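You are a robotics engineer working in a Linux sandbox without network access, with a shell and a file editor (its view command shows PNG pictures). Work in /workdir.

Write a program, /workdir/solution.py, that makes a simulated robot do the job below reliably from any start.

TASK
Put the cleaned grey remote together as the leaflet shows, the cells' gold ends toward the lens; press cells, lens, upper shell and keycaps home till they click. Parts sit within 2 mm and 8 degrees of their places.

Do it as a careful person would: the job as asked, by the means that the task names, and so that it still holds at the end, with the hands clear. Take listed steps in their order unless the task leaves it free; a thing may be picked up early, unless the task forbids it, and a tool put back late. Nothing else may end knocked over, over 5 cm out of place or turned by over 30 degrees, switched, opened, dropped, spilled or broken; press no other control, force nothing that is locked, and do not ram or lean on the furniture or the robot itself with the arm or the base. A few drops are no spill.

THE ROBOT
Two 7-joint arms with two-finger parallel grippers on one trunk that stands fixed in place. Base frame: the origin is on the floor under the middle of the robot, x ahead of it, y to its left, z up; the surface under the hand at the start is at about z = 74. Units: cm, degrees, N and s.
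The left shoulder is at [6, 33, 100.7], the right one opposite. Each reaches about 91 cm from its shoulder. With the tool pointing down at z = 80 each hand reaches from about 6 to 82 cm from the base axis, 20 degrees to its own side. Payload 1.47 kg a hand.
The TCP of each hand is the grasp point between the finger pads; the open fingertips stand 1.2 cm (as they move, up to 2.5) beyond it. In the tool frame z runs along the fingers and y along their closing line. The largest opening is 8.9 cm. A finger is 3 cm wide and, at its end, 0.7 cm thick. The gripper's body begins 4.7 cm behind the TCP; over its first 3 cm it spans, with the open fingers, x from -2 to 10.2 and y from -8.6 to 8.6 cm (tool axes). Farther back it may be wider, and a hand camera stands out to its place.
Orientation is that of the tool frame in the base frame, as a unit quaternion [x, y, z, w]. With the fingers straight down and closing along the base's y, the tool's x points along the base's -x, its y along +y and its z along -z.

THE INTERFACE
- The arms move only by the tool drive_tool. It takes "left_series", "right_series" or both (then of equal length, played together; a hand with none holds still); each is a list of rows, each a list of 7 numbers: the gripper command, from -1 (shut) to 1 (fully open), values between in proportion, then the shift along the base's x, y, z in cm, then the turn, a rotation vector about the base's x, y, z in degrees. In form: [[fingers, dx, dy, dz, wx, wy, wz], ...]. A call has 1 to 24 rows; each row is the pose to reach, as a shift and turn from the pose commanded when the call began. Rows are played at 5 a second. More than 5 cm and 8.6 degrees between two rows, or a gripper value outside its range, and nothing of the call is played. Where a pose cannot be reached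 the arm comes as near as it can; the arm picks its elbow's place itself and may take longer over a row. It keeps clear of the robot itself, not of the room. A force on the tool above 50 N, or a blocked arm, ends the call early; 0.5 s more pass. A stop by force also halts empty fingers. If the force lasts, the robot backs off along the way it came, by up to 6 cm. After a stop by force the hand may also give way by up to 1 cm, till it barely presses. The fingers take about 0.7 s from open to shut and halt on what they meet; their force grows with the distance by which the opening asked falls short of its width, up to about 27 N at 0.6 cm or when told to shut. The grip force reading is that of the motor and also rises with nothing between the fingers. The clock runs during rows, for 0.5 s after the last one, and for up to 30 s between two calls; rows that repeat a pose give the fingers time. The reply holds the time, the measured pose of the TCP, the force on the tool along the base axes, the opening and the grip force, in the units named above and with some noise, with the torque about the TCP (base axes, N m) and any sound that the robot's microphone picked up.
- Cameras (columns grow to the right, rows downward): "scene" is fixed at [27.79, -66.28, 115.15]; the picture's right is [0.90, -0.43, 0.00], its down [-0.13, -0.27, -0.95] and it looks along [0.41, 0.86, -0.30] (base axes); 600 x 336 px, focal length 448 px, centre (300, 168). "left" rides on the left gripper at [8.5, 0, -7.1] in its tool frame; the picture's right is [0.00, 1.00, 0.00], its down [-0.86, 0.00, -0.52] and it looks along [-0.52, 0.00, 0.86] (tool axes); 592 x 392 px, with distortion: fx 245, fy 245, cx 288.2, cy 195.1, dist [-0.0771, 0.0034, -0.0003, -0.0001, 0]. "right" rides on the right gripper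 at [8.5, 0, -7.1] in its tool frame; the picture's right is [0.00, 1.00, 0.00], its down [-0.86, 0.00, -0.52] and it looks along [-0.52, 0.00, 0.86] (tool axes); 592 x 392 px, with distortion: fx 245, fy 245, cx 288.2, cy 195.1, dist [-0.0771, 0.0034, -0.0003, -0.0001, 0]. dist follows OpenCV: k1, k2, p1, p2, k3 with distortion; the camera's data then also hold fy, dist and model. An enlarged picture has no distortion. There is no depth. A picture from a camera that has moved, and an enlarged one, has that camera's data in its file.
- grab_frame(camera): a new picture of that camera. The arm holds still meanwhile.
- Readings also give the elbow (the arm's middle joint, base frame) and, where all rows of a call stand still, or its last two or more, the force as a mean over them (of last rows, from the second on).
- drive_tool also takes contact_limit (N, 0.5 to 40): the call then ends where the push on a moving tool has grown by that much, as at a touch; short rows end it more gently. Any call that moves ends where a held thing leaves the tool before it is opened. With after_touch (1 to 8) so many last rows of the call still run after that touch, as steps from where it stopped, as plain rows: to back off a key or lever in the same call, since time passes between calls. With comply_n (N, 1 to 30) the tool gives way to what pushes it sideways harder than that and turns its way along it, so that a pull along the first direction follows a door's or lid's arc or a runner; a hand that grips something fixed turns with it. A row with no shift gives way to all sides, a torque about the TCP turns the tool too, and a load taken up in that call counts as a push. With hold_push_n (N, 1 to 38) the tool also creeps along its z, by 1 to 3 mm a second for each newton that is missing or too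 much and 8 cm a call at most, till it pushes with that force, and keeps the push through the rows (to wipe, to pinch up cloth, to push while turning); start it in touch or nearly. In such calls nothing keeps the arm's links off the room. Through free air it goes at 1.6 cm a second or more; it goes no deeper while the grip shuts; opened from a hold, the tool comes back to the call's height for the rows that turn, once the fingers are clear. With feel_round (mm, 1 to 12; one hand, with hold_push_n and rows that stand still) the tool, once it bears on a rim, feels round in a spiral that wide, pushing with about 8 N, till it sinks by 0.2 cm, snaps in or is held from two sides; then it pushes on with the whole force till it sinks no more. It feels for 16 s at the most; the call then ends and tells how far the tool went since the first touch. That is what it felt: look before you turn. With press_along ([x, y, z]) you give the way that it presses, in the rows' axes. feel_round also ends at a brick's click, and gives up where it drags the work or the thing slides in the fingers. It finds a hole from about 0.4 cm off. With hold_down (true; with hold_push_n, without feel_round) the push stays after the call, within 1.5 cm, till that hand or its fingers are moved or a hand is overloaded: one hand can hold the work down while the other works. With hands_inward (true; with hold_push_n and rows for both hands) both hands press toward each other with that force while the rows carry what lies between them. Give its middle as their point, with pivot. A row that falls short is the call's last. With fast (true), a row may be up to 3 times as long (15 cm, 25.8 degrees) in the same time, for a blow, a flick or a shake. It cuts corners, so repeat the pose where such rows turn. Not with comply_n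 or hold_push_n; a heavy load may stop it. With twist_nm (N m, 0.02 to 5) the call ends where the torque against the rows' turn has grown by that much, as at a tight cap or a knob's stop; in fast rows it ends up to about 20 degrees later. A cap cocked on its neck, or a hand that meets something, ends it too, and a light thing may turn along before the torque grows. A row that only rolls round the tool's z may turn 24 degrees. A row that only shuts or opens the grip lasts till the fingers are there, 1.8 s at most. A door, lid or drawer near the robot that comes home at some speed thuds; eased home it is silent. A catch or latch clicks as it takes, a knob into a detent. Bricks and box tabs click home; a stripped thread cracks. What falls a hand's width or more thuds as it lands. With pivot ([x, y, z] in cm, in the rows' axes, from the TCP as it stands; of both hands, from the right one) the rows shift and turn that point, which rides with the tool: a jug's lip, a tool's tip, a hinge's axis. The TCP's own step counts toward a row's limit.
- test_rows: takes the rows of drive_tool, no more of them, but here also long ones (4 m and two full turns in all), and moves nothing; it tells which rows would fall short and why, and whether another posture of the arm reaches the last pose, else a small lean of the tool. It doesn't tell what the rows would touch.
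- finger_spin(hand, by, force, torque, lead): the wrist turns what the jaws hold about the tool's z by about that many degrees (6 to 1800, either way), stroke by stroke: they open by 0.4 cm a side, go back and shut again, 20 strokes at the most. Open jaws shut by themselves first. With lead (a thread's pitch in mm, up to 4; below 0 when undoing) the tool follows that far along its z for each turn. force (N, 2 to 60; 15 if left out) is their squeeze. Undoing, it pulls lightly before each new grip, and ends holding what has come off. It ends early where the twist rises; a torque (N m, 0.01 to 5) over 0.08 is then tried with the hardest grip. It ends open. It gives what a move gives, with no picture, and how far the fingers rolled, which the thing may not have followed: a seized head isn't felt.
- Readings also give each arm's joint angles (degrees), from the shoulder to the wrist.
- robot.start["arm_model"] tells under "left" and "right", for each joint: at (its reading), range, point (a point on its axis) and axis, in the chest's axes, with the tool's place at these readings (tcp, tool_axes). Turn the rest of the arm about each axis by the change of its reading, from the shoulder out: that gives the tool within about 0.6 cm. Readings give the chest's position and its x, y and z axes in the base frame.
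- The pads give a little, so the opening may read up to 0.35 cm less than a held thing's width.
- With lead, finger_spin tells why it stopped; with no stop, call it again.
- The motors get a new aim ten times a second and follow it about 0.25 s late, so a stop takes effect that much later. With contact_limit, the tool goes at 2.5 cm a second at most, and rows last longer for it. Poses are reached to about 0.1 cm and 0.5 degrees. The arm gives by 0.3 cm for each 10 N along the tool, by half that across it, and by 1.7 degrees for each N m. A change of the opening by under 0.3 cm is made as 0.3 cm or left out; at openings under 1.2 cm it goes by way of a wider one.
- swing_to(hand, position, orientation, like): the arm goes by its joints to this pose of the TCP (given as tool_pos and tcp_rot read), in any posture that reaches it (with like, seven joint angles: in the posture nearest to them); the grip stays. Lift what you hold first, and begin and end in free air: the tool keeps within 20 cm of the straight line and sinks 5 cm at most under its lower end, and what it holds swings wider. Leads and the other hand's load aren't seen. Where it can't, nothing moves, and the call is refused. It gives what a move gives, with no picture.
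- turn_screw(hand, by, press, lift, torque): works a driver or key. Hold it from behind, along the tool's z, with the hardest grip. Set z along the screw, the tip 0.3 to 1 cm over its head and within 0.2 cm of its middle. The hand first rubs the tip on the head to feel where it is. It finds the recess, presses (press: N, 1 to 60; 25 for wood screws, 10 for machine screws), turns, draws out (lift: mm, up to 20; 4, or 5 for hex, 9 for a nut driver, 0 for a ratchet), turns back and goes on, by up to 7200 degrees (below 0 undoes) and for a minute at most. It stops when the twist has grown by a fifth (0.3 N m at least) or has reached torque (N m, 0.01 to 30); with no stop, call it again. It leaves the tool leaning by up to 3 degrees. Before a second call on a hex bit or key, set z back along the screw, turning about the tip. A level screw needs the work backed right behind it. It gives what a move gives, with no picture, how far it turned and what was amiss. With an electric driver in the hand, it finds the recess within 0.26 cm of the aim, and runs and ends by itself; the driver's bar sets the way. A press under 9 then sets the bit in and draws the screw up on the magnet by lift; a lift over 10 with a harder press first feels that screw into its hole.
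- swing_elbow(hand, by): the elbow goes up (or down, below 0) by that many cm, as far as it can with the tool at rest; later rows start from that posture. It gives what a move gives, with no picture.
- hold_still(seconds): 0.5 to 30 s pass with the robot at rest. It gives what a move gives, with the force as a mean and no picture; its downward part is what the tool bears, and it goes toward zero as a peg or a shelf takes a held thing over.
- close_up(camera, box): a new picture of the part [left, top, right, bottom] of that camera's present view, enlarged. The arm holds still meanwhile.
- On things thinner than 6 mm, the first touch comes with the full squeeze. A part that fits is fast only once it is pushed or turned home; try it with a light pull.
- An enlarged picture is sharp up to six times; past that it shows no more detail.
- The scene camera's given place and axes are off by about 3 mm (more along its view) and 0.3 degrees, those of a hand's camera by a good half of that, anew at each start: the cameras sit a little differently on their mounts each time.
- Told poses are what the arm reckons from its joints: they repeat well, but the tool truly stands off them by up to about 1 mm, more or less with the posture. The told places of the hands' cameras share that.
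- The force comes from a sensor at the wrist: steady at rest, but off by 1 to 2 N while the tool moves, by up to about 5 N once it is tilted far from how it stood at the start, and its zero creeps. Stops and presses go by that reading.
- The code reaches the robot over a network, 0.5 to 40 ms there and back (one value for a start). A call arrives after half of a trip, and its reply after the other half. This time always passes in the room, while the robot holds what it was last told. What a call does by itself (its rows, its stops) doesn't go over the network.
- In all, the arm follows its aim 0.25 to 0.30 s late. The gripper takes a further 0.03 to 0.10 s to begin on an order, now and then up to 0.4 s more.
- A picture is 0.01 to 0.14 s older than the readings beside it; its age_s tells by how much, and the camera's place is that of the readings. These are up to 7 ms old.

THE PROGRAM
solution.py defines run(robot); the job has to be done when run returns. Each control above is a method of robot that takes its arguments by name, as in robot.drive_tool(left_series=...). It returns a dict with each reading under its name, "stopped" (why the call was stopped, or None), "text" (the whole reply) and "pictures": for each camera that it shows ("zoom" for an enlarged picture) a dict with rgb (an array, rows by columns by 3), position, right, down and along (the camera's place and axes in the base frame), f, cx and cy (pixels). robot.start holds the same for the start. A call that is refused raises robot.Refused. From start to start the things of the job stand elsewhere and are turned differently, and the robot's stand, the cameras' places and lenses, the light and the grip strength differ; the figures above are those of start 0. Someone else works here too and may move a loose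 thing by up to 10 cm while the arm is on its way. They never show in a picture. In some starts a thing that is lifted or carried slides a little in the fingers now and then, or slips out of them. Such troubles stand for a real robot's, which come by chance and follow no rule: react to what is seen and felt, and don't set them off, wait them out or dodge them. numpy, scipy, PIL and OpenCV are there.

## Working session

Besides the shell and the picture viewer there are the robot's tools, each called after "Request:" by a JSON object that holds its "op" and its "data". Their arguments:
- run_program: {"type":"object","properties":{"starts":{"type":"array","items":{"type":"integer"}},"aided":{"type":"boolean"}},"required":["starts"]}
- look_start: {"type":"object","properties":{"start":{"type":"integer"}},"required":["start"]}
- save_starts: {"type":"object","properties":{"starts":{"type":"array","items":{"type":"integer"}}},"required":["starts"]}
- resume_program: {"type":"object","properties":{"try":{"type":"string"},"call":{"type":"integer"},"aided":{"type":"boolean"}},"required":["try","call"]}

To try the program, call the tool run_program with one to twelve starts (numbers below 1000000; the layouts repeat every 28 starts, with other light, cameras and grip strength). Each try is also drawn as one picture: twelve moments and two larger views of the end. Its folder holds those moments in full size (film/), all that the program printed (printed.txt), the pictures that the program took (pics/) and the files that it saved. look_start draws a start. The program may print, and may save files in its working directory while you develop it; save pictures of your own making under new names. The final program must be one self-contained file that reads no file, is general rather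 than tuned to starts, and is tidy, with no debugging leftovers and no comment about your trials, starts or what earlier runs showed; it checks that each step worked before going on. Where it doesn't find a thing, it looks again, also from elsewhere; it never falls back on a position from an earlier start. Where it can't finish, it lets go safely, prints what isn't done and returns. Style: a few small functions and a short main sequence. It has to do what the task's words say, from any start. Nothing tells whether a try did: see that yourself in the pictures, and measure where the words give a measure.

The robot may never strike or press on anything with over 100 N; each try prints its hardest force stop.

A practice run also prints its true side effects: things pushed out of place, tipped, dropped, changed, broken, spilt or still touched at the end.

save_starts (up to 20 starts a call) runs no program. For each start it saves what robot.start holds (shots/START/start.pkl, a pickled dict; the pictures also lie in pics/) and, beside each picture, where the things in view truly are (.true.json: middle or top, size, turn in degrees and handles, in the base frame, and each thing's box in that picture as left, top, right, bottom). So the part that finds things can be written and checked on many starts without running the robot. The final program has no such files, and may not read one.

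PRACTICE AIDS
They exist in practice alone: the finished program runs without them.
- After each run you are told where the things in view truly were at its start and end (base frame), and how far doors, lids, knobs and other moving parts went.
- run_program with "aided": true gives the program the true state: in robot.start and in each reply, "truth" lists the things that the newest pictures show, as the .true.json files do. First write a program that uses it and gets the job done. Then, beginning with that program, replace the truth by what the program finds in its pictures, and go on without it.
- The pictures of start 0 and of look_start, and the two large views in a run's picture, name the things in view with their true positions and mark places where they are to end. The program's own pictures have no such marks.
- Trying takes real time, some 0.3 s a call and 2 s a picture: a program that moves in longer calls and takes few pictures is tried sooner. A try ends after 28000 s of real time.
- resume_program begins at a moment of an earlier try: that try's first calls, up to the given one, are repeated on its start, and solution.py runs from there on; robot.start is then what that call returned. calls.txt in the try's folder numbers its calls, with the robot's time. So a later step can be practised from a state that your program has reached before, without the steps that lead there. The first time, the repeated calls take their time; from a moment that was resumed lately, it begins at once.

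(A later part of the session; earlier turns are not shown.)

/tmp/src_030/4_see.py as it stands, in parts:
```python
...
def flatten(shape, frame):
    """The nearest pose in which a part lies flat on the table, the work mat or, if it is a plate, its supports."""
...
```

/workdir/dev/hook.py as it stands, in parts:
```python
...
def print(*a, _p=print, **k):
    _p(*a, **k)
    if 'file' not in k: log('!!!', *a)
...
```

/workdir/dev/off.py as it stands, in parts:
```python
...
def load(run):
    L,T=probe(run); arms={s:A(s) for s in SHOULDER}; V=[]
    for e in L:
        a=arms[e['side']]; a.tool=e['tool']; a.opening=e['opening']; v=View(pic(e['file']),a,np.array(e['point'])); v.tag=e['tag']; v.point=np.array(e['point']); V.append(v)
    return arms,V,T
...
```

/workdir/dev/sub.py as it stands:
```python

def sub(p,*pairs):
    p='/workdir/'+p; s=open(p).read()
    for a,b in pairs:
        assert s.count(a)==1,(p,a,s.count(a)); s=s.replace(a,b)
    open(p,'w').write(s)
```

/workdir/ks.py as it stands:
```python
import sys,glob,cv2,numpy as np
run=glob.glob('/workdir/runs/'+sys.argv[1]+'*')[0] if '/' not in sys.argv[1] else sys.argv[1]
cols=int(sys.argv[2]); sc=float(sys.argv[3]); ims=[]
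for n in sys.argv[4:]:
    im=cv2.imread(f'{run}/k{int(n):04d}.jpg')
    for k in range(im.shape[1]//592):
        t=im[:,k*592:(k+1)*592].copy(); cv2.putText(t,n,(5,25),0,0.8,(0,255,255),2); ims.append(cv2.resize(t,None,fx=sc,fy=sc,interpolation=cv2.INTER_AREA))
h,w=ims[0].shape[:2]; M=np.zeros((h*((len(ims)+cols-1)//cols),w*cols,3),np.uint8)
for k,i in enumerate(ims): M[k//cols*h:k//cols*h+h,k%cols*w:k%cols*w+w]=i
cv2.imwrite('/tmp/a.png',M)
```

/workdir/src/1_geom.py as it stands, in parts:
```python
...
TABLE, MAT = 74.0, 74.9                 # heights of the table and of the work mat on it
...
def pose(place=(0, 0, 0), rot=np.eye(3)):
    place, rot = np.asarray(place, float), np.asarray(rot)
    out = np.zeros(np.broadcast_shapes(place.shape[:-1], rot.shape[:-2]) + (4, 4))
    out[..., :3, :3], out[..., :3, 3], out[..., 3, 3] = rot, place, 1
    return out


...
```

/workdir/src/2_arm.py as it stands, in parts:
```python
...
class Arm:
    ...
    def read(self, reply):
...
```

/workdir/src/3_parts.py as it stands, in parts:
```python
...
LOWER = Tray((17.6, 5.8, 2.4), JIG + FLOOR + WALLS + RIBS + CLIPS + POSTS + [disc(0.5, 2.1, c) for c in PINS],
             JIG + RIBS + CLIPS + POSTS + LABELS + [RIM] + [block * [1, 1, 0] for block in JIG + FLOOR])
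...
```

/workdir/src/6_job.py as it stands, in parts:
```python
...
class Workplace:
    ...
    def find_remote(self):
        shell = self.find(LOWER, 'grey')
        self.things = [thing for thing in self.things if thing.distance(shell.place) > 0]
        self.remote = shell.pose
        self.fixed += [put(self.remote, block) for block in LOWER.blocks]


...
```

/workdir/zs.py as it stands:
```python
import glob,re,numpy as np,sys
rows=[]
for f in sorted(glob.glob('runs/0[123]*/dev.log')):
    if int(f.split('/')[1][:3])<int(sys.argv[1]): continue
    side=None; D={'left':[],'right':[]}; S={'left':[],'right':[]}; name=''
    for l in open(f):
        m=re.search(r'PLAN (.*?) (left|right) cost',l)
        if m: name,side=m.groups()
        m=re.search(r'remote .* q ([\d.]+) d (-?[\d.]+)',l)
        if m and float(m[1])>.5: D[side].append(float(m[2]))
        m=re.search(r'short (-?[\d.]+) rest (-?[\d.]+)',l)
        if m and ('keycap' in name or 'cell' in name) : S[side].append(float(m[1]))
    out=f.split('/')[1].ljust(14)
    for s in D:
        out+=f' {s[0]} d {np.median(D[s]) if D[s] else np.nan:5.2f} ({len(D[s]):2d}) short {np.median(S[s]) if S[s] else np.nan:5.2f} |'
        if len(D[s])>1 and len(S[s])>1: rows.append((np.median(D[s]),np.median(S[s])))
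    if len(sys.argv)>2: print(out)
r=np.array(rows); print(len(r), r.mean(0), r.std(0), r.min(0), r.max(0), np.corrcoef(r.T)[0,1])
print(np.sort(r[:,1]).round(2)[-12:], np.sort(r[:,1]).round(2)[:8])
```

```bash
cd /workdir && python3 zs.py 34 v; grep -h -m2 "big \[17.6\|  at \[" runs/034*/dev.log | cut -c1-120; python3 lg.py 034_start200{2,3,4,5,6} | grep -v "FAR\|injected\|absent\|survey\|direct False\| K " | cut -c1-150
```

```text
034_start2002  l d  0.03 (11) short  0.06 | r d  0.03 ( 9) short  0.04 |
034_start2003  l d  0.01 ( 6) short  0.04 | r d  0.01 (13) short  0.03 |
034_start2004  l d  0.02 ( 3) short   nan | r d  0.02 (17) short  0.04 |
034_start2005  l d  0.02 (11) short  0.03 | r d -0.06 ( 8) short  0.01 |
034_start2006  l d -0.01 ( 7) short  0.05 | r d -0.01 (12) short  0.02 |
034_start2007  l d   nan ( 0) short   nan | r d -0.03 ( 2) short  0.01 |
9 [0.00555556 0.03555556] [0.02510472 0.01422916] [-0.055  0.01 ] [0.03  0.055] 0.6445536007644198
[0.01 0.02 0.02 0.03 0.04 0.04 0.04 0.05 0.06] [0.01 0.02 0.02 0.03 0.04 0.04 0.04 0.05]
[56 49s] big [17.6  5.8  2.4] [62.04  4.94 74.95] q 0.78 ev 867 276
[56 49s]    at [62.04  4.94 74.9 ] tilt 0
[56 48s] big [17.6  5.8  2.4] [57.02 10.08 75.23] q 0.71 ev 670 124
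[56 48s]    at [57.02 10.08 74.9 ] tilt 0
[56 51s] big [17.6  5.8  2.4] [62.02 -5.02 75.08] q 0.77 ev 877 272
[56 51s]    at [62.   -5.03 74.9 ] tilt 0
[56 50s] big [17.6  5.8  2.4] [62.13 10.01 75.06] q 0.79 ev 889 324
[56 50s]    at [62.14 10.02 74.9 ] tilt 0
[56 50s] big [17.6  5.8  2.4] [57.    5.05 75.14] q 0.73 ev 739 128
[56 50s]    at [56.97  5.04 74.9 ] tilt 0
[56 48s] big [17.6  5.8  2.4] [62.04  4.89 74.49] q 0.76 ev 802 214
[56 48s]    at [62.04  4.89 74.49] tilt 1
== 034_start2002
[474] !!! blue keycap: it has shifted in the fingers
[626] yellow keycap shorts 0.25 0.02
[1389] !!! seated 16 calls 1389 robot s 1679 real s 2114
== 034_start2003
[1305] !!! seated 16 calls 1305 robot s 1598 real s 2014
== 034_start2004
[268] in hand [-0.03 -0.01 -0.01] q 0.73 [0.02 -0. -0.09] pitch -0.9 q 0.83
[826] !!! orange keycap: it does not go into its seat
[1039] white keycap shorts 0.28 0.07
[1255] !!! seated 16 calls 1255 robot s 1536 real s 2054
== 034_start2005
[125]  n 2 tilt 90 q 0.79 ev 284 27 truth black and gold cell [72.9, -3.4, 75.4] err [0.22 -0.04 0.02] tilt 0 90
[137] REFUSED swing [26.5 64. -3.6 45. -1.8 65.4 -138.5] [34.32 57.98 5.41 52.6 0. 75.48 37.74] [58.78 8.96 81.85] it found no way there; nothing move
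[1223] !!! seated 16 calls 1223 robot s 1484 real s 1898
== 034_start2006
[173] !!! lens: the fingers met something on their way down
[1353] !!! seated 16 calls 1353 robot s 1684 real s 2138
```

```bash
cd /workdir && awk -F'[][ ]' '$2>=755 && $2<=875' runs/034_start2004/dev.log | grep -v "region\|spots" | cut -c1-140 | head -60; echo; awk -F'[][ ]' '$2>=155 && $2<=235' runs/034_start2006/dev.log | grep -v "region\|spots" | cut -c1-140
```

```text
[767 916s] small orange [1.6  1.6  1.32] n 2 tilt 0 q 0.84 ev 228 141
[767 916s]    truth square orange keycap [33.0, -0.8, 74.7] err [-0.03 -0.04 -0.04] tilt 0 0
[767 916s] PLAN orange keycap right cost -1.0 w 1.6 direct True [1.   0.   2.42] tilts 0 0
[771 922s] remote [-0.02 -0.04  0.  ] [-0.    0.   -0.05] q 0.73 d 0.02
[774 925s] relook [ 0.04 -0.02 -0.  ] q 0.71
[777 931s] descend [-0.03 -0.07  0.07] [-0.5 -0.4 -0.4] None
[778 932s] closed 1.6 [-0.5 -0.2 -0.2]
[782 937s] in hand [0.   0.   0.02] q 0.82 [-0.01  0.    0.03] pitch 0.2 q 0.81
[785 942s] descend [0.01 0.01 0.48] [-0.3  0.   0. ] stopped in row 13 (right hand): the force on the tool changed by as much as was asked; 
[785 942s] short 0.48 rest 0
[787 943s] in hand [-0.    0.01  0.01] q 0.80 [-0.01  0.01  0.02] pitch -0.0 q 0.80
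[793 952s] descend [ 0.02 -0.01  0.47] [-0.2 -0.4 -0.1] stopped in row 14 (right hand): the force on the tool changed by as much as was aske
[793 952s] short 0.47 rest 0
[795 953s] in hand [-0.01 -0.01  0.01] q 0.80 [-0.01 -0.01  0.02] pitch -0.1 q 0.79
[801 961s] descend [0.01 0.01 0.48] [-0.1 -0.2  0.4] stopped in row 13 (right hand): the force on the tool changed by as much as was asked; 
[801 961s] short 0.48 rest 0
[803 962s] in hand [0.01 0.01 0.  ] q 0.80 [0.   0.01 0.  ] pitch 0.1 q 0.80
[806 968s] descend [0.   0.03 0.51] [-0.4  0.1  0.1] stopped in row 13 (right hand): the force on the tool changed by as much as was asked; 
[806 968s] short 0.51 rest 0
[808 969s] in hand [0.   0.01 0.01] q 0.82 [-0.01  0.01  0.02] pitch 0.1 q 0.82
[811 975s] descend [ 0.04 -0.05  0.5 ] [-0.4 -0.2  0.3] stopped in row 14 (right hand): the force on the tool changed by as much as was aske
[811 975s] short 0.5 rest 0
[813 977s] in hand [-0.02 -0.01 -0.  ] q 0.80 [-0.02 -0.01 -0.  ] pitch -0.1 q 0.80
[817 983s] descend [0.   0.06 0.45] [-0.3 -0.4 -0.1] stopped in row 14 (right hand): the force on the tool changed by as much as was asked; 
[817 983s] short 0.45 rest 0
[819 985s] in hand [-0.    0.01 -0.01] q 0.82 [ 0.    0.01 -0.01] pitch -0.1 q 0.81
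[825 993s] descend [0.03 0.01 0.47] [-0.1  0.  -0.2] stopped in row 14 (right hand): the force on the tool changed by as much as was asked; 
[825 993s] short 0.47 rest 0
[826 994s] !!! orange keycap: it does not go into its seat
[832 1005s] descend [-0.    0.01 -0.04] [ 0.  -0.2 -0.1] stopped in row 19 (right hand): the force on the tool changed by as much as was ask
[840 1013s] small orange [1.6  1.6  1.32] n 2 tilt 0 q 0.85 ev 244 152
[840 1013s]    truth square orange keycap [39.9, 6.1, 74.7] err [ 0.07 -0.05 -0.04] tilt 0 0
[840 1013s] PLAN orange keycap right cost -4.3 w 1.6 direct True [-0.    0.    2.42] tilts 0 0
[844 1021s] remote [-0.01 -0.07 -0.  ] [ 0.   -0.   -0.05] q 0.89 d 0.01
[847 1025s] relook [ 0.04  0.   -0.  ] q 0.74
[850 1031s] descend [-0.07  0.04  0.01] [-0.1 -0.1 -0.4] None
[851 1032s] closed 1.6 [-0.1 -0.3 -0.3]
[855 1038s] in hand [-0.03  0.01  0.01] q 0.87 [-0.04  0.01  0.02] pitch 0.3 q 0.87
[860 1046s] descend [-0.02 -0.01  0.03] [-0.4 -0.3  0.1] stopped in row 18 (right hand): the force on the tool changed by as much as was ask
[860 1046s] short 0.03 rest 0
[868 1058s] descend [-0.03  0.02  0.01] [-0.7 -0.7  0.4] stopped in row 19 (right hand): the force on the tool changed by as much as was ask
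[873 1062s]    heard snap
[873 1062s] pressed True [-0.06  0.03 -0.14] [-2.3 -1.5 14.7] 1.25
[874 1064s] HOME orange keycap

[159 201s] small red [1.6 1.6 1.3] n 2 tilt 0 q 0.89 ev 323 254
[159 201s]    truth round red keycap [49.0, -7.5, 75.5] err [-0.01  0.01  0.05] tilt 0 0
[165 209s] small red [2.  0.8 0.9] n 2 tilt 90 q 0.67 ev 125 76
[165 209s]    truth dark red lens [69.9, -21.1, 74.4] err [ 0.02  0.01 -0.  ] tilt 90 90
[165 209s] PLAN lens right cost 17.4 w 2.0 direct False [-1.2  0.   2.5] tilts 7 62
[169 215s] relook [-0.  0.  0.] q 0.83
[173 222s] descend [ 0.   -0.04  0.45] [-0.2 -0.2  0.8] stopped in row 15 (right hand): the force on the tool changed by as much as was aske
[173 222s] !!! lens: the fingers met something on their way down
[220 269s] small red [1.6 1.6 1.3] n 2 tilt 0 q 0.89 ev 311 242
[220 269s]    truth round red keycap [49.0, -7.5, 75.5] err [-0.01 -0.02  0.05] tilt 0 0
[228 281s] small red [2.  0.8 0.9] n 2 tilt 90 q 0.77 ev 166 131
[228 281s]    truth dark red lens [69.9, -21.1, 74.4] err [ 0.01 -0.11 -0.  ] tilt 90 90
[228 281s] PLAN lens right cost 19.5 w 2.0 direct False [-1.2   0.    2.57] tilts 8 62
[234 293s] relook [ 0.02  0.14 -0.  ] q 0.78
```

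```bash
cd /workdir && python3 ks.py 034_start2004 3 0.9 771 782 819 844 855 2>&1 | tail -1; python3 - <<'E'
import pickle,numpy as np
np.set_printoptions(precision=3,suppress=True)
P=pickle.load(open('/workdir/runs/034_start2004/pics.pkl','rb'))
for p in P:
    if p['n'] in (771,782,787,819,844,855): print(p['n'],p['tool'][:3].ravel(),p['opening'])
E
```

```text
771 [ 0.003  1.    -0.    61.14   1.    -0.003 -0.003 -4.66  -0.003  0.
 -1.    83.837] 2.21
782 [ 0.007  1.     0.006 61.13   1.    -0.007 -0.    -4.67   0.     0.006
 -1.    83.837] 1.6
787 [ 0.007  1.    -0.    61.03   1.    -0.007 -0.006 -4.74  -0.006  0.
 -1.    84.447] 1.6
819 [ 0.003  1.     0.003 61.06   1.    -0.003 -0.008 -4.45  -0.008  0.003
 -1.    84.417] 1.6
844 [-0.001 -1.    -0.001 61.08  -1.     0.001 -0.004 -3.62   0.004  0.001
 -1.    83.887] 2.08
855 [-0.001 -1.     0.    61.1   -1.     0.001  0.    -3.64  -0.     0.
 -1.    83.907] 1.6
```

View /tmp/a.png

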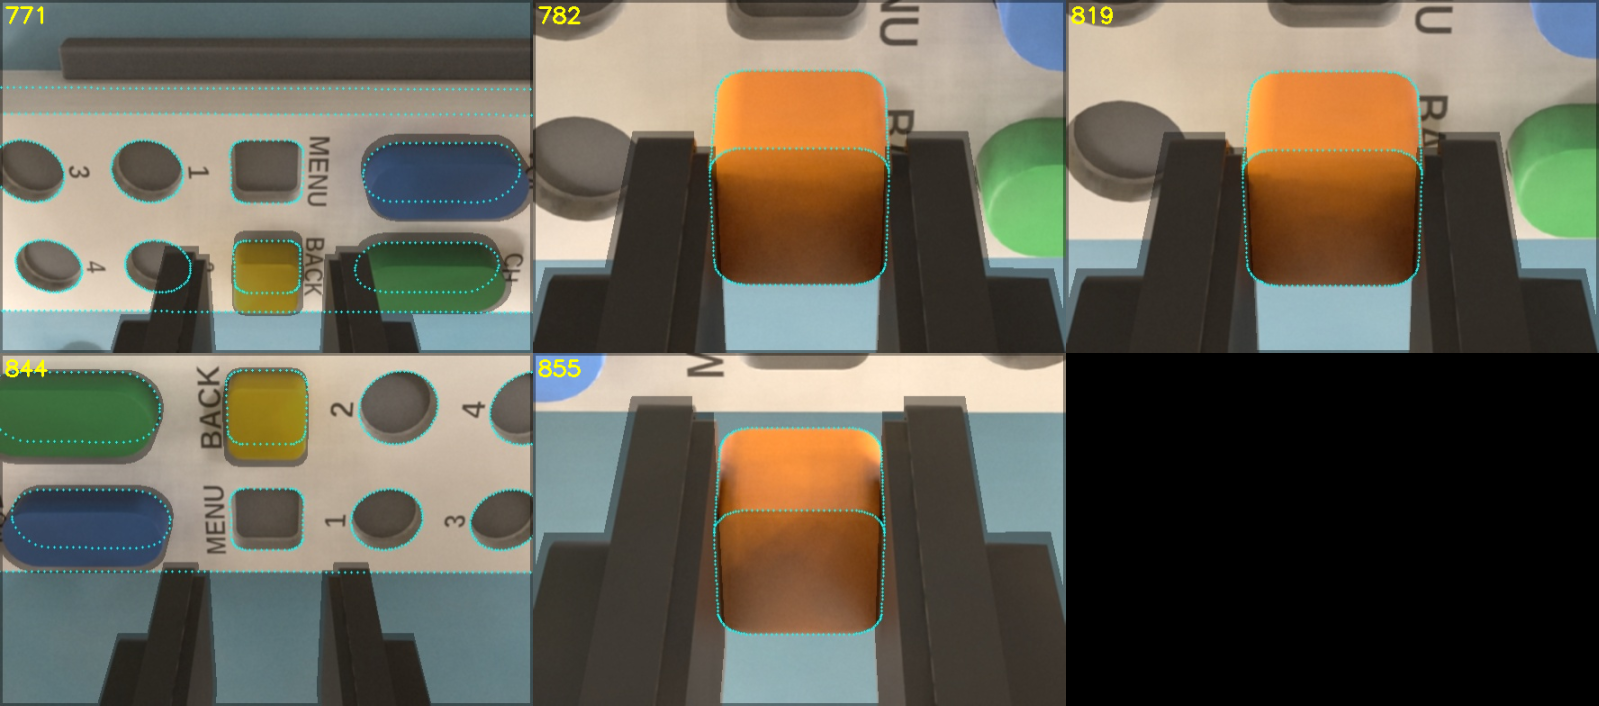

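```bash
cd /workdir && python3 - <<'E'
exec(open('dev/sub.py').read())
sub('src/6_job.py',
("        self.remote = shell.pose\n","        self.remote = flatten(LOWER, pose([*shell.pose[:2, 3], MAT], shell.pose[:3, :3]))\n"))
E
./build.sh
```

```text
1544 solution.py
```

Request:
{"op": "run_program", "data": {"starts": [2007,3001,3002,3003,3004,3005,3006,3007,3008,3009,3010,3011], "aided": true}}

```text
start 2007: the program ran to its end; ended at 969 s after 763 calls; force stops 0; side effects: none; picture: runs/035_start2007/film.png
truly, at the start (base frame, cm): green circuit board middle [62.0, 23.0, 75.7], turned -90.0 degrees; cream key mat middle [62.0, 31.0, 75.7], turned -90.0 degrees; black and gold cell middle [50.8, -25.1, 75.4], turned -121.0 degrees; black and gold cell middle [63.0, -21.3, 75.4], turned 82.0 degrees; dark red lens middle [68.6, -6.9, 75.3], turned -173.0 degrees; upper remote shell middle [62.0, 14.8, 75.6], turned -90.0 degrees; round red keycap middle [54.0, -7.5, 75.5], turned -90.0 degrees; round black keycap middle [59.0, -11.5, 75.5], turned -90.0 degrees; long blue keycap middle [70.9, -13.6, 75.5], turned 5.0 degrees; long green keycap middle [68.4, -27.1, 74.6], turned -93.0 degrees; square orange keycap middle [54.0, -16.0, 75.5], turned -90.0 degrees; square yellow keycap middle [59.0, -3.0, 75.5], turned -90.0 degrees; round white keycap middle [54.0, -3.0, 75.5], turned -90.0 degrees; round white keycap middle [63.2, -7.0, 75.5], turned -90.0 degrees; round white keycap middle [59.5, -16.0, 75.5], turned -90.0 degrees; round white keycap middle [74.8, -26.8, 74.6], turned -103.0 degrees
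truly, at the end (base frame, cm): green circuit board middle [62.0, 4.9, 76.5], turned -90.0 degrees; cream key mat middle [62.0, 4.9, 76.7], turned -90.0 degrees; black and gold cell middle [59.0, 6.1, 75.7], turned -90.0 degrees; black and gold cell middle [59.0, 3.9, 75.7], turned -90.0 degrees; dark red lens middle [70.4, 5.0, 75.6], turned 90.0 degrees; upper remote shell middle [62.0, 5.0, 76.9], turned -90.0 degrees; round red keycap middle [68.9, 6.4, 77.9], turned -57.0 degrees; round black keycap middle [68.9, 3.6, 77.9], turned -89.0 degrees; long blue keycap middle [65.2, 6.4, 77.9], turned -90.0 degrees; long green keycap middle [65.2, 3.6, 77.9], turned -90.0 degrees; square orange keycap middle [61.1, 6.4, 77.9], turned -91.0 degrees; square yellow keycap middle [61.1, 3.6, 77.9], turned -90.0 degrees; round white keycap middle [58.3, 6.4, 77.9], turned -108.0 degrees; round white keycap middle [55.5, 3.6, 77.9], turned -99.0 degrees; round white keycap middle [58.3, 3.6, 77.9], turned -86.0 degrees; round white keycap middle [55.5, 6.4, 77.9], turned -52.0 degrees
seated 16 calls 763 robot s 969 real s 1352

start 3001: the program ran to its end; ended at 973 s after 753 calls; force stops 0; side effects: none; picture: runs/035_start3001/film.png
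truly, at the start (base frame, cm): green circuit board middle [57.0, 28.0, 75.7], turned -90.0 degrees; cream key mat middle [57.0, 36.0, 75.7], turned -90.0 degrees; black and gold cell middle [66.0, -13.8, 75.4], turned -86.0 degrees; black and gold cell middle [73.0, -25.0, 74.5], turned 121.0 degrees; dark red lens middle [54.3, -20.4, 75.3], turned -145.0 degrees; upper remote shell middle [57.0, 19.8, 75.6], turned -90.0 degrees; round red keycap middle [49.0, -2.5, 75.5], turned -90.0 degrees; round black keycap middle [54.0, -6.5, 75.5], turned -90.0 degrees; long blue keycap middle [63.0, 2.0, 75.5], turned -90.0 degrees; long green keycap middle [66.5, -2.7, 75.5], turned -49.0 degrees; square orange keycap middle [49.0, -11.0, 75.5], turned -90.0 degrees; square yellow keycap middle [54.0, 2.0, 75.5], turned -90.0 degrees; round white keycap middle [49.0, 2.0, 75.5], turned -90.0 degrees; round white keycap middle [58.2, -2.0, 75.5], turned -90.0 degrees; round white keycap middle [54.5, -11.0, 75.5], turned -90.0 degrees; round white keycap middle [63.1, -7.9, 75.5], turned 141.0 degrees
truly, at the end (base frame, cm): green circuit board middle [57.0, 10.0, 76.5], turned -90.0 degrees; cream key mat middle [57.0, 10.0, 76.7], turned -90.0 degrees; black and gold cell middle [54.0, 11.1, 75.7], turned -90.0 degrees; black and gold cell middle [54.0, 8.9, 75.7], turned 90.0 degrees; dark red lens middle [65.4, 10.0, 75.6], turned -90.0 degrees; upper remote shell middle [57.0, 10.0, 76.9], turned -90.0 degrees; round red keycap middle [63.9, 11.4, 77.9], turned -63.0 degrees; round black keycap middle [63.9, 8.6, 77.9], turned -74.0 degrees; long blue keycap middle [60.2, 11.4, 77.9], turned -90.0 degrees; long green keycap middle [60.2, 8.6, 77.9], turned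 -90.0 degrees; square orange keycap middle [56.1, 11.4, 77.9], turned 0.0 degrees; square yellow keycap middle [56.1, 8.6, 77.9], turned -91.0 degrees; round white keycap middle [50.5, 11.4, 77.9], turned -69.0 degrees; round white keycap middle [53.3, 8.6, 77.9], turned -68.0 degrees; round white keycap middle [50.5, 8.6, 77.9], turned -62.0 degrees; round white keycap middle [53.3, 11.4, 77.9], turned 145.0 degrees
seated 16 calls 753 robot s 973 real s 1345

start 3002: the program ran to its end; ended at 963 s after 768 calls; force stops 0; side effects: none; picture: runs/035_start3002/film.png
truly, at the start (base frame, cm): green circuit board middle [62.0, 23.0, 75.7], turned -90.0 degrees; cream key mat middle [62.0, 31.0, 75.7], turned -90.0 degrees; black and gold cell middle [69.5, -9.7, 75.4], turned -110.0 degrees; black and gold cell middle [71.0, -19.2, 75.4], turned -140.0 degrees; dark red lens middle [70.1, -1.2, 75.3], turned -36.0 degrees; upper remote shell middle [62.0, 14.8, 75.6], turned -90.0 degrees; round red keycap middle [54.0, -7.5, 75.5], turned -90.0 degrees; round black keycap middle [59.0, -11.5, 75.5], turned -90.0 degrees; long blue keycap middle [53.8, -26.9, 74.6], turned 96.0 degrees; long green keycap middle [74.7, -26.1, 75.3], turned 73.0 degrees; square orange keycap middle [54.0, -16.0, 75.5], turned -90.0 degrees; square yellow keycap middle [59.0, -3.0, 75.5], turned -90.0 degrees; round white keycap middle [54.0, -3.0, 75.5], turned -90.0 degrees; round white keycap middle [63.2, -7.0, 75.5], turned -90.0 degrees; round white keycap middle [59.5, -16.0, 75.5], turned -90.0 degrees; round white keycap middle [70.0, -24.3, 75.5], turned -78.0 degrees
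truly, at the end (base frame, cm): green circuit board middle [61.9, 4.9, 76.5], turned -90.0 degrees; cream key mat middle [61.9, 4.9, 76.7], turned -90.0 degrees; black and gold cell middle [59.0, 3.9, 75.7], turned -90.0 degrees; black and gold cell middle [59.0, 6.1, 75.7], turned -90.0 degrees; dark red lens middle [70.4, 5.0, 75.6], turned -90.0 degrees; upper remote shell middle [62.0, 5.0, 76.9], turned -90.0 degrees; round red keycap middle [68.9, 6.3, 77.9], turned -65.0 degrees; round black keycap middle [68.9, 3.5, 77.9], turned -78.0 degrees; long blue keycap middle [65.2, 6.4, 77.9], turned 88.0 degrees; long green keycap middle [65.2, 3.6, 77.9], turned 89.0 degrees; square orange keycap middle [61.1, 6.4, 77.9], turned -90.0 degrees; square yellow keycap middle [61.1, 3.6, 77.9], turned -90.0 degrees; round white keycap middle [55.5, 6.4, 77.9], turned -104.0 degrees; round white keycap middle [55.5, 3.6, 77.9], turned -102.0 degrees; round white keycap middle [58.3, 6.4, 77.9], turned -90.0 degrees; round white keycap middle [58.3, 3.6, 77.9], turned -76.0 degrees
seated 16 calls 768 robot s 963 real s 1342

start 3003: the program ran to its end; ended at 1083 s after 860 calls; force stops 0; side effects: none; picture: runs/035_start3003/film.png
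truly, at the start (base frame, cm): green circuit board middle [67.0, 28.0, 75.7], turned -90.0 degrees; cream key mat middle [67.0, 36.0, 75.7], turned -90.0 degrees; black and gold cell middle [68.4, -27.7, 74.5], turned -107.0 degrees; black and gold cell middle [71.6, -3.5, 75.4], turned 6.0 degrees; dark red lens middle [57.9, -18.8, 75.3], turned -16.0 degrees; upper remote shell middle [67.0, 19.8, 75.6], turned -90.0 degrees; round red keycap middle [59.0, -2.5, 75.5], turned -90.0 degrees; round black keycap middle [64.0, -6.5, 75.5], turned -90.0 degrees; long blue keycap middle [75.9, -9.2, 75.5], turned -136.0 degrees; long green keycap middle [78.5, -2.4, 75.5], turned -60.0 degrees; square orange keycap middle [59.0, -11.0, 75.5], turned -90.0 degrees; square yellow keycap middle [64.0, 2.0, 75.5], turned -90.0 degrees; round white keycap middle [59.0, 2.0, 75.5], turned -90.0 degrees; round white keycap middle [68.2, -2.0, 75.5], turned -90.0 degrees; round white keycap middle [64.5, -11.0, 75.5], turned -90.0 degrees; round white keycap middle [71.8, -14.4, 75.5], turned 94.0 degrees
truly, at the end (base frame, cm): green circuit board middle [67.0, 10.0, 76.5], turned -90.0 degrees; cream key mat middle [67.0, 10.0, 76.7], turned -90.0 degrees; black and gold cell middle [64.0, 8.9, 75.7], turned -90.0 degrees; dark red lens middle [75.4, 10.0, 75.6], turned -90.0 degrees; upper remote shell middle [67.0, 10.0, 76.9], turned -90.0 degrees; round red keycap middle [73.9, 11.4, 77.9], turned -73.0 degrees; round black keycap middle [73.9, 8.6, 77.9], turned -69.0 degrees; long blue keycap middle [70.2, 11.4, 77.9], turned -90.0 degrees; long green keycap middle [70.2, 8.6, 77.9], turned -91.0 degrees; square orange keycap middle [66.1, 11.4, 77.9], turned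 -90.0 degrees; square yellow keycap middle [66.1, 8.6, 77.9], turned -90.0 degrees; round white keycap middle [63.3, 8.6, 77.9], turned -80.0 degrees; round white keycap middle [63.3, 11.4, 77.9], turned -48.0 degrees; round white keycap middle [60.5, 8.6, 77.9], turned -95.0 degrees; round white keycap middle [60.5, 11.4, 77.9], turned 127.0 degrees; lower remote shell middle [67.0, 10.0, 75.9], turned -90.0 degrees
lens: it slipped out of the fingers
white keycap: it slipped out of the fingers
seated 16 calls 860 robot s 1083 real s 1457

start 3004: the program ran to its end; ended at 1108 s after 884 calls; force stops 0; side effects: none; picture: runs/035_start3004/film.png
truly, at the start (base frame, cm): green circuit board middle [62.0, 33.0, 75.7], turned -90.0 degrees; cream key mat middle [62.0, 41.0, 75.7], turned -90.0 degrees; black and gold cell middle [52.5, -14.8, 75.4], turned -19.0 degrees; black and gold cell middle [70.5, -17.6, 75.0], turned -47.0 degrees; dark red lens middle [57.3, -14.7, 75.3], turned 75.0 degrees; upper remote shell middle [62.0, 24.8, 75.6], turned -90.0 degrees; round red keycap middle [54.0, 2.5, 75.5], turned -90.0 degrees; round black keycap middle [59.0, -1.5, 75.5], turned -90.0 degrees; long blue keycap middle [73.4, 17.3, 75.5], turned -14.0 degrees; long green keycap middle [71.9, 1.5, 75.5], turned 29.0 degrees; square orange keycap middle [54.0, -6.0, 75.5], turned -90.0 degrees; square yellow keycap middle [59.0, 7.0, 75.5], turned -90.0 degrees; round white keycap middle [54.0, 7.0, 75.5], turned -90.0 degrees; round white keycap middle [63.2, 3.0, 75.5], turned -90.0 degrees; round white keycap middle [59.5, -6.0, 75.5], turned -90.0 degrees; round white keycap middle [62.7, -13.2, 75.5], turned 129.0 degrees
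truly, at the end (base frame, cm): green circuit board middle [61.9, 15.0, 76.5], turned -91.0 degrees; cream key mat middle [61.9, 15.0, 76.7], turned -91.0 degrees; black and gold cell middle [59.0, 13.9, 75.7], turned -90.0 degrees; black and gold cell middle [59.0, 16.1, 75.7], turned 89.0 degrees; dark red lens middle [70.4, 15.0, 75.6], turned 90.0 degrees; upper remote shell middle [62.0, 15.0, 76.9], turned -90.0 degrees; round red keycap middle [68.9, 16.4, 77.9], turned -43.0 degrees; round black keycap middle [68.9, 13.6, 77.9], turned -72.0 degrees; long blue keycap middle [65.2, 16.4, 77.9], turned -90.0 degrees; long green keycap middle [65.2, 13.6, 77.9], turned 90.0 degrees; square orange keycap middle [61.1, 16.4, 77.9], turned -90.0 degrees; square yellow keycap middle [61.1, 13.6, 77.9], turned -90.0 degrees; round white keycap middle [55.5, 13.6, 77.9], turned -80.0 degrees; round white keycap middle [58.3, 16.4, 77.9], turned -80.0 degrees; round white keycap middle [58.3, 13.6, 77.9], turned -65.0 degrees; round white keycap middle [55.5, 16.4, 77.9], turned 149.0 degrees
key mat: it slipped out of the fingers
red keycap: it no longer lies where it was
blue keycap: it has shifted in the fingers
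seated 16 calls 884 robot s 1108 real s 1532

start 3005: the program ran to its end; ended at 966 s after 764 calls; force stops 0; side effects: none; picture: runs/035_start3005/film.png
truly, at the start (base frame, cm): green circuit board middle [62.0, 23.0, 75.7], turned -90.0 degrees; cream key mat middle [62.0, 31.0, 75.7], turned -90.0 degrees; black and gold cell middle [69.4, -9.4, 75.4], turned 52.0 degrees; black and gold cell middle [69.0, -26.7, 75.2], turned 178.0 degrees; dark red lens middle [64.4, -24.2, 75.3], turned 156.0 degrees; upper remote shell middle [62.0, 14.8, 75.6], turned -90.0 degrees; round red keycap middle [54.0, -7.5, 75.5], turned -90.0 degrees; round black keycap middle [59.0, -11.5, 75.5], turned -90.0 degrees; long blue keycap middle [73.0, 24.8, 75.5], turned 91.0 degrees; long green keycap middle [56.1, -24.4, 75.5], turned -97.0 degrees; square orange keycap middle [54.0, -16.0, 75.5], turned -90.0 degrees; square yellow keycap middle [59.0, -3.0, 75.5], turned -90.0 degrees; round white keycap middle [54.0, -3.0, 75.5], turned -90.0 degrees; round white keycap middle [63.2, -7.0, 75.5], turned -90.0 degrees; round white keycap middle [59.5, -16.0, 75.5], turned -90.0 degrees; round white keycap middle [73.8, -21.8, 75.5], turned -30.0 degrees
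truly, at the end (base frame, cm): green circuit board middle [61.9, 5.0, 76.5], turned -90.0 degrees; cream key mat middle [61.9, 5.0, 76.7], turned -90.0 degrees; black and gold cell middle [59.0, 6.1, 75.7], turned -90.0 degrees; black and gold cell middle [59.0, 3.9, 75.7], turned -90.0 degrees; dark red lens middle [70.4, 5.0, 75.6], turned 90.0 degrees; upper remote shell middle [62.0, 5.0, 76.9], turned -90.0 degrees; round red keycap middle [68.9, 6.3, 77.9], turned -65.0 degrees; round black keycap middle [68.9, 3.5, 77.9], turned -84.0 degrees; long blue keycap middle [65.2, 6.4, 77.9], turned 90.0 degrees; long green keycap middle [65.2, 3.6, 77.9], turned -90.0 degrees; square orange keycap middle [61.1, 6.4, 77.9], turned -90.0 degrees; square yellow keycap middle [61.1, 3.6, 77.9], turned -90.0 degrees; round white keycap middle [58.3, 6.4, 77.9], turned -74.0 degrees; round white keycap middle [55.5, 3.6, 77.9], turned -95.0 degrees; round white keycap middle [58.3, 3.6, 77.9], turned -89.0 degrees; round white keycap middle [55.5, 6.4, 77.9], turned -63.0 degrees
seated 16 calls 764 robot s 966 real s 1358

start 3006: the program ran to its end; ended at 1176 s after 910 calls; force stops 0; side effects: none; picture: runs/035_start3006/film.png
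truly, at the start (base frame, cm): green circuit board middle [67.0, 28.0, 75.7], turned -90.0 degrees; cream key mat middle [67.0, 36.0, 75.7], turned -90.0 degrees; black and gold cell middle [76.5, -20.6, 75.4], turned 5.0 degrees; black and gold cell middle [54.2, -20.9, 74.5], turned -173.0 degrees; dark red lens middle [77.4, -7.2, 75.3], turned -58.0 degrees; upper remote shell middle [67.0, 19.8, 75.6], turned -90.0 degrees; round red keycap middle [59.0, -2.5, 75.5], turned -90.0 degrees; round black keycap middle [64.0, -6.5, 75.5], turned -90.0 degrees; long blue keycap middle [77.4, 1.3, 75.5], turned 142.0 degrees; long green keycap middle [80.6, -12.7, 74.7], turned -174.0 degrees; square orange keycap middle [59.0, -11.0, 75.5], turned -90.0 degrees; square yellow keycap middle [64.0, 2.0, 75.5], turned -90.0 degrees; round white keycap middle [59.0, 2.0, 75.5], turned -90.0 degrees; round white keycap middle [68.2, -2.0, 75.5], turned -90.0 degrees; round white keycap middle [64.5, -11.0, 75.5], turned -90.0 degrees; round white keycap middle [60.8, -18.2, 75.5], turned 43.0 degrees
truly, at the end (base frame, cm): green circuit board middle [67.0, 10.0, 76.5], turned -90.0 degrees; cream key mat middle [67.0, 10.0, 76.7], turned -90.0 degrees; black and gold cell middle [64.0, 8.9, 75.8], turned -90.0 degrees; black and gold cell middle [64.0, 11.1, 75.7], turned -90.0 degrees; upper remote shell middle [67.0, 10.0, 76.9], turned -90.0 degrees; round red keycap middle [73.9, 11.4, 77.9], turned -71.0 degrees; round black keycap middle [73.9, 8.6, 77.9], turned -63.0 degrees; long blue keycap middle [70.2, 11.4, 77.9], turned 90.0 degrees; long green keycap middle [70.2, 8.6, 77.9], turned -91.0 degrees; square orange keycap middle [66.1, 11.4, 77.9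], turned -90.0 degrees; square yellow keycap middle [66.1, 8.6, 77.9], turned -90.0 degrees; round white keycap middle [63.3, 8.6, 77.9], turned -71.0 degrees; round white keycap middle [60.5, 11.4, 77.9], turned -81.0 degrees; round white keycap middle [60.5, 8.6, 77.9], turned -126.0 degrees; round white keycap middle [63.3, 11.4, 77.9], turned 41.0 degrees; lower remote shell middle [67.0, 10.0, 75.9], turned -90.0 degrees
green keycap: it slipped out of the fingers
green keycap: the right arm is held up
white keycap: it slipped out of the fingers
seated 16 calls 907 robot s 1176 real s 1552

start 3007: the program ran to its end; ended at 1096 s after 861 calls; force stops 0; side effects: none; picture: runs/035_start3007/film.png
truly, at the start (base frame, cm): green circuit board middle [57.0, 23.0, 75.7], turned -90.0 degrees; cream key mat middle [57.0, 31.0, 75.7], turned -90.0 degrees; black and gold cell middle [46.3, -24.0, 75.4], turned 87.0 degrees; black and gold cell middle [58.9, -28.8, 74.5], turned 118.0 degrees; dark red lens middle [70.1, -20.1, 75.0], turned -139.0 degrees; upper remote shell middle [57.0, 14.8, 75.6], turned -90.0 degrees; round red keycap middle [49.0, -7.5, 75.5], turned -90.0 degrees; round black keycap middle [54.0, -11.5, 75.5], turned -90.0 degrees; long blue keycap middle [67.9, -10.9, 75.5], turned 68.0 degrees; long green keycap middle [66.9, -26.6, 75.3], turned -23.0 degrees; square orange keycap middle [49.0, -16.0, 75.5], turned -90.0 degrees; square yellow keycap middle [54.0, -3.0, 75.5], turned -90.0 degrees; round white keycap middle [49.0, -3.0, 75.5], turned -90.0 degrees; round white keycap middle [58.2, -7.0, 75.5], turned -90.0 degrees; round white keycap middle [54.5, -16.0, 75.5], turned -90.0 degrees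; round white keycap middle [65.1, -6.3, 75.5], turned -156.0 degrees
truly, at the end (base frame, cm): green circuit board middle [57.0, 5.0, 76.5], turned -90.0 degrees; cream key mat middle [56.9, 5.0, 76.7], turned -90.0 degrees; black and gold cell middle [54.0, 6.1, 75.7], turned -90.0 degrees; black and gold cell middle [54.0, 3.9, 75.7], turned 92.0 degrees; upper remote shell middle [57.0, 5.0, 76.9], turned -90.0 degrees; round red keycap middle [63.9, 6.3, 77.9], turned -60.0 degrees; round black keycap middle [63.9, 3.5, 77.9], turned -68.0 degrees; long blue keycap middle [60.2, 6.4, 77.9], turned 90.0 degrees; long green keycap middle [60.2, 3.6, 77.9], turned -90.0 degrees; square orange keycap middle [56.1, 6.4, 77.9], turned -91.0 degrees; square yellow keycap middle [56.1, 3.6, 77.9], turned -90.0 degrees; round white keycap middle [53.3, 3.6, 77.9], turned -106.0 degrees; round white keycap middle [50.5, 6.4, 77.9], turned -95.0 degrees; round white keycap middle [53.3, 6.4, 77.9], turned -94.0 degrees; round white keycap middle [50.5, 3.6, 77.9], turned -168.0 degrees; lower remote shell middle [57.0, 5.0, 75.9], turned -90.0 degrees
lens: it slipped out of the fingers
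key mat: it slipped out of the fingers
seated 16 calls 861 robot s 1096 real s 1495

start 3008: the program ran to its end; ended at 1159 s after 940 calls; force stops 0; side effects: none; picture: runs/035_start3008/film.png
truly, at the start (base frame, cm): green circuit board middle [62.0, 33.0, 75.7], turned -90.0 degrees; cream key mat middle [62.0, 41.0, 75.7], turned -90.0 degrees; black and gold cell middle [71.3, -9.2, 75.4], turned 92.0 degrees; black and gold cell middle [53.3, -15.4, 75.4], turned 5.0 degrees; dark red lens middle [56.4, -15.1, 75.3], turned 105.0 degrees; upper remote shell middle [62.0, 24.8, 75.6], turned -90.0 degrees; round red keycap middle [54.0, 2.5, 75.5], turned -90.0 degrees; round black keycap middle [59.0, -1.5, 75.5], turned -90.0 degrees; long blue keycap middle [66.9, 3.6, 75.5], turned -167.0 degrees; long green keycap middle [70.8, 3.6, 75.5], turned -153.0 degrees; square orange keycap middle [54.0, -6.0, 75.5], turned -90.0 degrees; square yellow keycap middle [59.0, 7.0, 75.5], turned -90.0 degrees; round white keycap middle [54.0, 7.0, 75.5], turned -90.0 degrees; round white keycap middle [63.2, 3.0, 75.5], turned -90.0 degrees; round white keycap middle [59.5, -6.0, 75.5], turned -90.0 degrees; round white keycap middle [72.6, -2.0, 75.5], turned 118.0 degrees
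truly, at the end (base frame, cm): green circuit board middle [62.0, 15.0, 76.5], turned -90.0 degrees; cream key mat middle [62.0, 15.0, 76.7], turned -90.0 degrees; black and gold cell middle [59.0, 16.1, 75.7], turned -90.0 degrees; black and gold cell middle [59.0, 13.9, 75.7], turned -90.0 degrees; dark red lens middle [70.4, 15.0, 75.6], turned 90.0 degrees; upper remote shell middle [62.0, 15.0, 76.9], turned -90.0 degrees; round red keycap middle [68.9, 16.4, 77.9], turned -79.0 degrees; round black keycap middle [68.9, 13.6, 77.9], turned -68.0 degrees; long blue keycap middle [65.2, 16.4, 77.9], turned -90.0 degrees; long green keycap middle [65.2, 13.6, 77.9], turned -90.0 degrees; square orange keycap middle [61.1, 16.4, 77.9], turned -90.0 degrees; square yellow keycap middle [61.1, 13.6, 77.9], turned -90.0 degrees; round white keycap middle [55.5, 16.4, 77.9], turned -77.0 degrees; round white keycap middle [58.3, 16.4, 77.9], turned -84.0 degrees; round white keycap middle [55.5, 13.6, 77.9], turned -76.0 degrees; round white keycap middle [58.3, 13.6, 77.9], turned 146.0 degrees
lens: it slipped out of the fingers
seated 16 calls 940 robot s 1159 real s 1455

start 3009: the program ran to its end; ended at 1063 s after 817 calls; force stops 0; side effects: none; picture: runs/035_start3009/film.png
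truly, at the start (base frame, cm): green circuit board middle [67.0, 13.0, 75.7], turned -90.0 degrees; cream key mat middle [67.0, 21.0, 75.7], turned -90.0 degrees; black and gold cell middle [75.7, -23.9, 75.4], turned -128.0 degrees; black and gold cell middle [78.9, -28.4, 75.4], turned -90.0 degrees; dark red lens middle [63.5, -36.5, 75.0], turned 98.0 degrees; upper remote shell middle [67.0, 4.8, 75.6], turned -90.0 degrees; round red keycap middle [59.0, -17.5, 75.5], turned -90.0 degrees; round black keycap middle [64.0, -21.5, 75.5], turned -90.0 degrees; long blue keycap middle [77.6, -16.4, 75.5], turned -95.0 degrees; long green keycap middle [74.9, -34.5, 75.5], turned -5.0 degrees; square orange keycap middle [59.0, -26.0, 75.5], turned -90.0 degrees; square yellow keycap middle [64.0, -13.0, 75.5], turned -90.0 degrees; round white keycap middle [59.0, -13.0, 75.5], turned -90.0 degrees; round white keycap middle [68.2, -17.0, 75.5], turned -90.0 degrees; round white keycap middle [64.5, -26.0, 75.5], turned -90.0 degrees; round white keycap middle [53.8, -33.1, 74.8], turned 87.0 degrees
truly, at the end (base frame, cm): green circuit board middle [67.0, -5.0, 76.5], turned -90.0 degrees; cream key mat middle [67.0, -5.0, 76.7], turned -90.0 degrees; black and gold cell middle [64.0, -6.1, 75.7], turned -90.0 degrees; black and gold cell middle [64.0, -3.9, 75.7], turned -90.0 degrees; dark red lens middle [75.4, -5.0, 75.6], turned -90.0 degrees; upper remote shell middle [67.0, -5.0, 76.9], turned -90.0 degrees; round red keycap middle [73.9, -3.6, 77.9], turned -72.0 degrees; round black keycap middle [73.9, -6.4, 77.9], turned -93.0 degrees; long blue keycap middle [70.2, -3.6, 77.9], turned -90.0 degrees; long green keycap middle [70.2, -6.4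, 77.9], turned 90.0 degrees; square orange keycap middle [66.1, -3.6, 77.9], turned -90.0 degrees; square yellow keycap middle [66.1, -6.4, 77.9], turned -90.0 degrees; round white keycap middle [63.3, -3.6, 77.9], turned -95.0 degrees; round white keycap middle [60.5, -3.6, 77.9], turned -89.0 degrees; round white keycap middle [63.3, -6.4, 77.9], turned -86.0 degrees; round white keycap middle [60.5, -6.4, 77.9], turned 112.0 degrees
white keycap: no clear way for the right arm
seated 16 calls 817 robot s 1063 real s 1472

start 3010: the program ran to its end; ended at 976 s after 749 calls; force stops 0; side effects: none; picture: runs/035_start3010/film.png
truly, at the start (base frame, cm): green circuit board middle [62.0, 23.0, 75.7], turned -90.0 degrees; cream key mat middle [62.0, 31.0, 75.7], turned -90.0 degrees; black and gold cell middle [71.2, -25.6, 75.4], turned -2.0 degrees; black and gold cell middle [65.2, -24.0, 75.4], turned 131.0 degrees; dark red lens middle [72.1, -19.4, 75.3], turned 51.0 degrees; upper remote shell middle [62.0, 14.8, 75.6], turned -90.0 degrees; round red keycap middle [54.0, -7.5, 75.5], turned -90.0 degrees; round black keycap middle [59.0, -11.5, 75.5], turned -90.0 degrees; long blue keycap middle [73.2, -8.2, 75.5], turned -10.0 degrees; long green keycap middle [53.9, -24.9, 75.5], turned 3.0 degrees; square orange keycap middle [54.0, -16.0, 75.5], turned -90.0 degrees; square yellow keycap middle [59.0, -3.0, 75.5], turned -90.0 degrees; round white keycap middle [54.0, -3.0, 75.5], turned -90.0 degrees; round white keycap middle [63.2, -7.0, 75.5], turned -90.0 degrees; round white keycap middle [59.5, -16.0, 75.5], turned -90.0 degrees; round white keycap middle [67.9, -19.6, 75.5], turned -86.0 degrees
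truly, at the end (base frame, cm): green circuit board middle [61.9, 5.0, 76.5], turned -91.0 degrees; cream key mat middle [62.0, 5.0, 76.7], turned -90.0 degrees; black and gold cell middle [59.0, 6.1, 75.7], turned -90.0 degrees; black and gold cell middle [59.0, 3.9, 75.7], turned -90.0 degrees; upper remote shell middle [62.0, 5.0, 76.9], turned -90.0 degrees; round red keycap middle [68.9, 6.4, 77.9], turned -58.0 degrees; round black keycap middle [68.9, 3.6, 77.9], turned -81.0 degrees; long blue keycap middle [65.2, 6.4, 77.9], turned 90.0 degrees; long green keycap middle [65.2, 3.6, 77.9], turned 89.0 degrees; square orange keycap middle [61.1, 6.4, 77.9], turned -90.0 degrees; square yellow keycap middle [61.1, 3.6, 77.9], turned -90.0 degrees; round white keycap middle [55.5, 6.4, 77.9], turned -108.0 degrees; round white keycap middle [55.5, 3.6, 77.9], turned -104.0 degrees; round white keycap middle [58.3, 6.4, 77.9], turned -103.0 degrees; round white keycap middle [58.3, 3.6, 77.9], turned -79.0 degrees; lower remote shell middle [62.0, 5.0, 75.9], turned -90.0 degrees
seated 16 calls 749 robot s 976 real s 1355

start 3011: the program ran to its end; ended at 1098 s after 859 calls; force stops 0; side effects: none; picture: runs/035_start3011/film.png
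truly, at the start (base frame, cm): green circuit board middle [57.0, 28.0, 75.7], turned -90.0 degrees; cream key mat middle [57.0, 36.0, 75.7], turned -90.0 degrees; black and gold cell middle [52.4, -20.7, 75.4], turned -54.0 degrees; black and gold cell middle [60.6, -17.9, 75.4], turned 46.0 degrees; dark red lens middle [46.5, -22.3, 74.4], turned 159.0 degrees; upper remote shell middle [57.0, 19.8, 75.6], turned -90.0 degrees; round red keycap middle [49.0, -2.5, 75.5], turned -90.0 degrees; round black keycap middle [54.0, -6.5, 75.5], turned -90.0 degrees; long blue keycap middle [67.6, -16.3, 75.5], turned -176.0 degrees; long green keycap middle [68.1, -2.3, 75.5], turned 26.0 degrees; square orange keycap middle [49.0, -11.0, 75.5], turned -90.0 degrees; square yellow keycap middle [54.0, 2.0, 75.5], turned -90.0 degrees; round white keycap middle [49.0, 2.0, 75.5], turned -90.0 degrees; round white keycap middle [58.2, -2.0, 75.5], turned -90.0 degrees; round white keycap middle [54.5, -11.0, 75.5], turned -90.0 degrees; round white keycap middle [71.2, -20.4, 74.6], turned 13.0 degrees
truly, at the end (base frame, cm): green circuit board middle [56.9, 10.0, 76.5], turned -90.0 degrees; cream key mat middle [56.9, 10.0, 76.7], turned -90.0 degrees; black and gold cell middle [54.0, 8.9, 75.7], turned -90.0 degrees; black and gold cell middle [54.0, 11.1, 75.7], turned -90.0 degrees; dark red lens middle [65.4, 10.0, 75.6], turned -89.0 degrees; upper remote shell middle [57.0, 10.0, 76.9], turned -90.0 degrees; round red keycap middle [63.9, 11.4, 77.9], turned -67.0 degrees; round black keycap middle [63.9, 8.6, 77.9], turned -87.0 degrees; long blue keycap middle [60.2, 11.4, 77.9], turned -90.0 degrees; long green keycap middle [60.2, 8.6, 77.9], turned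 90.0 degrees; square orange keycap middle [56.1, 11.4, 77.9], turned -90.0 degrees; square yellow keycap middle [56.1, 8.6, 77.9], turned -91.0 degrees; round white keycap middle [53.3, 11.4, 77.9], turned -111.0 degrees; round white keycap middle [53.3, 8.6, 77.9], turned -102.0 degrees; round white keycap middle [50.5, 11.4, 77.9], turned -94.0 degrees; round white keycap middle [50.5, 8.6, 77.9], turned -132.0 degrees
seated 16 calls 859 robot s 1098 real s 1491
```

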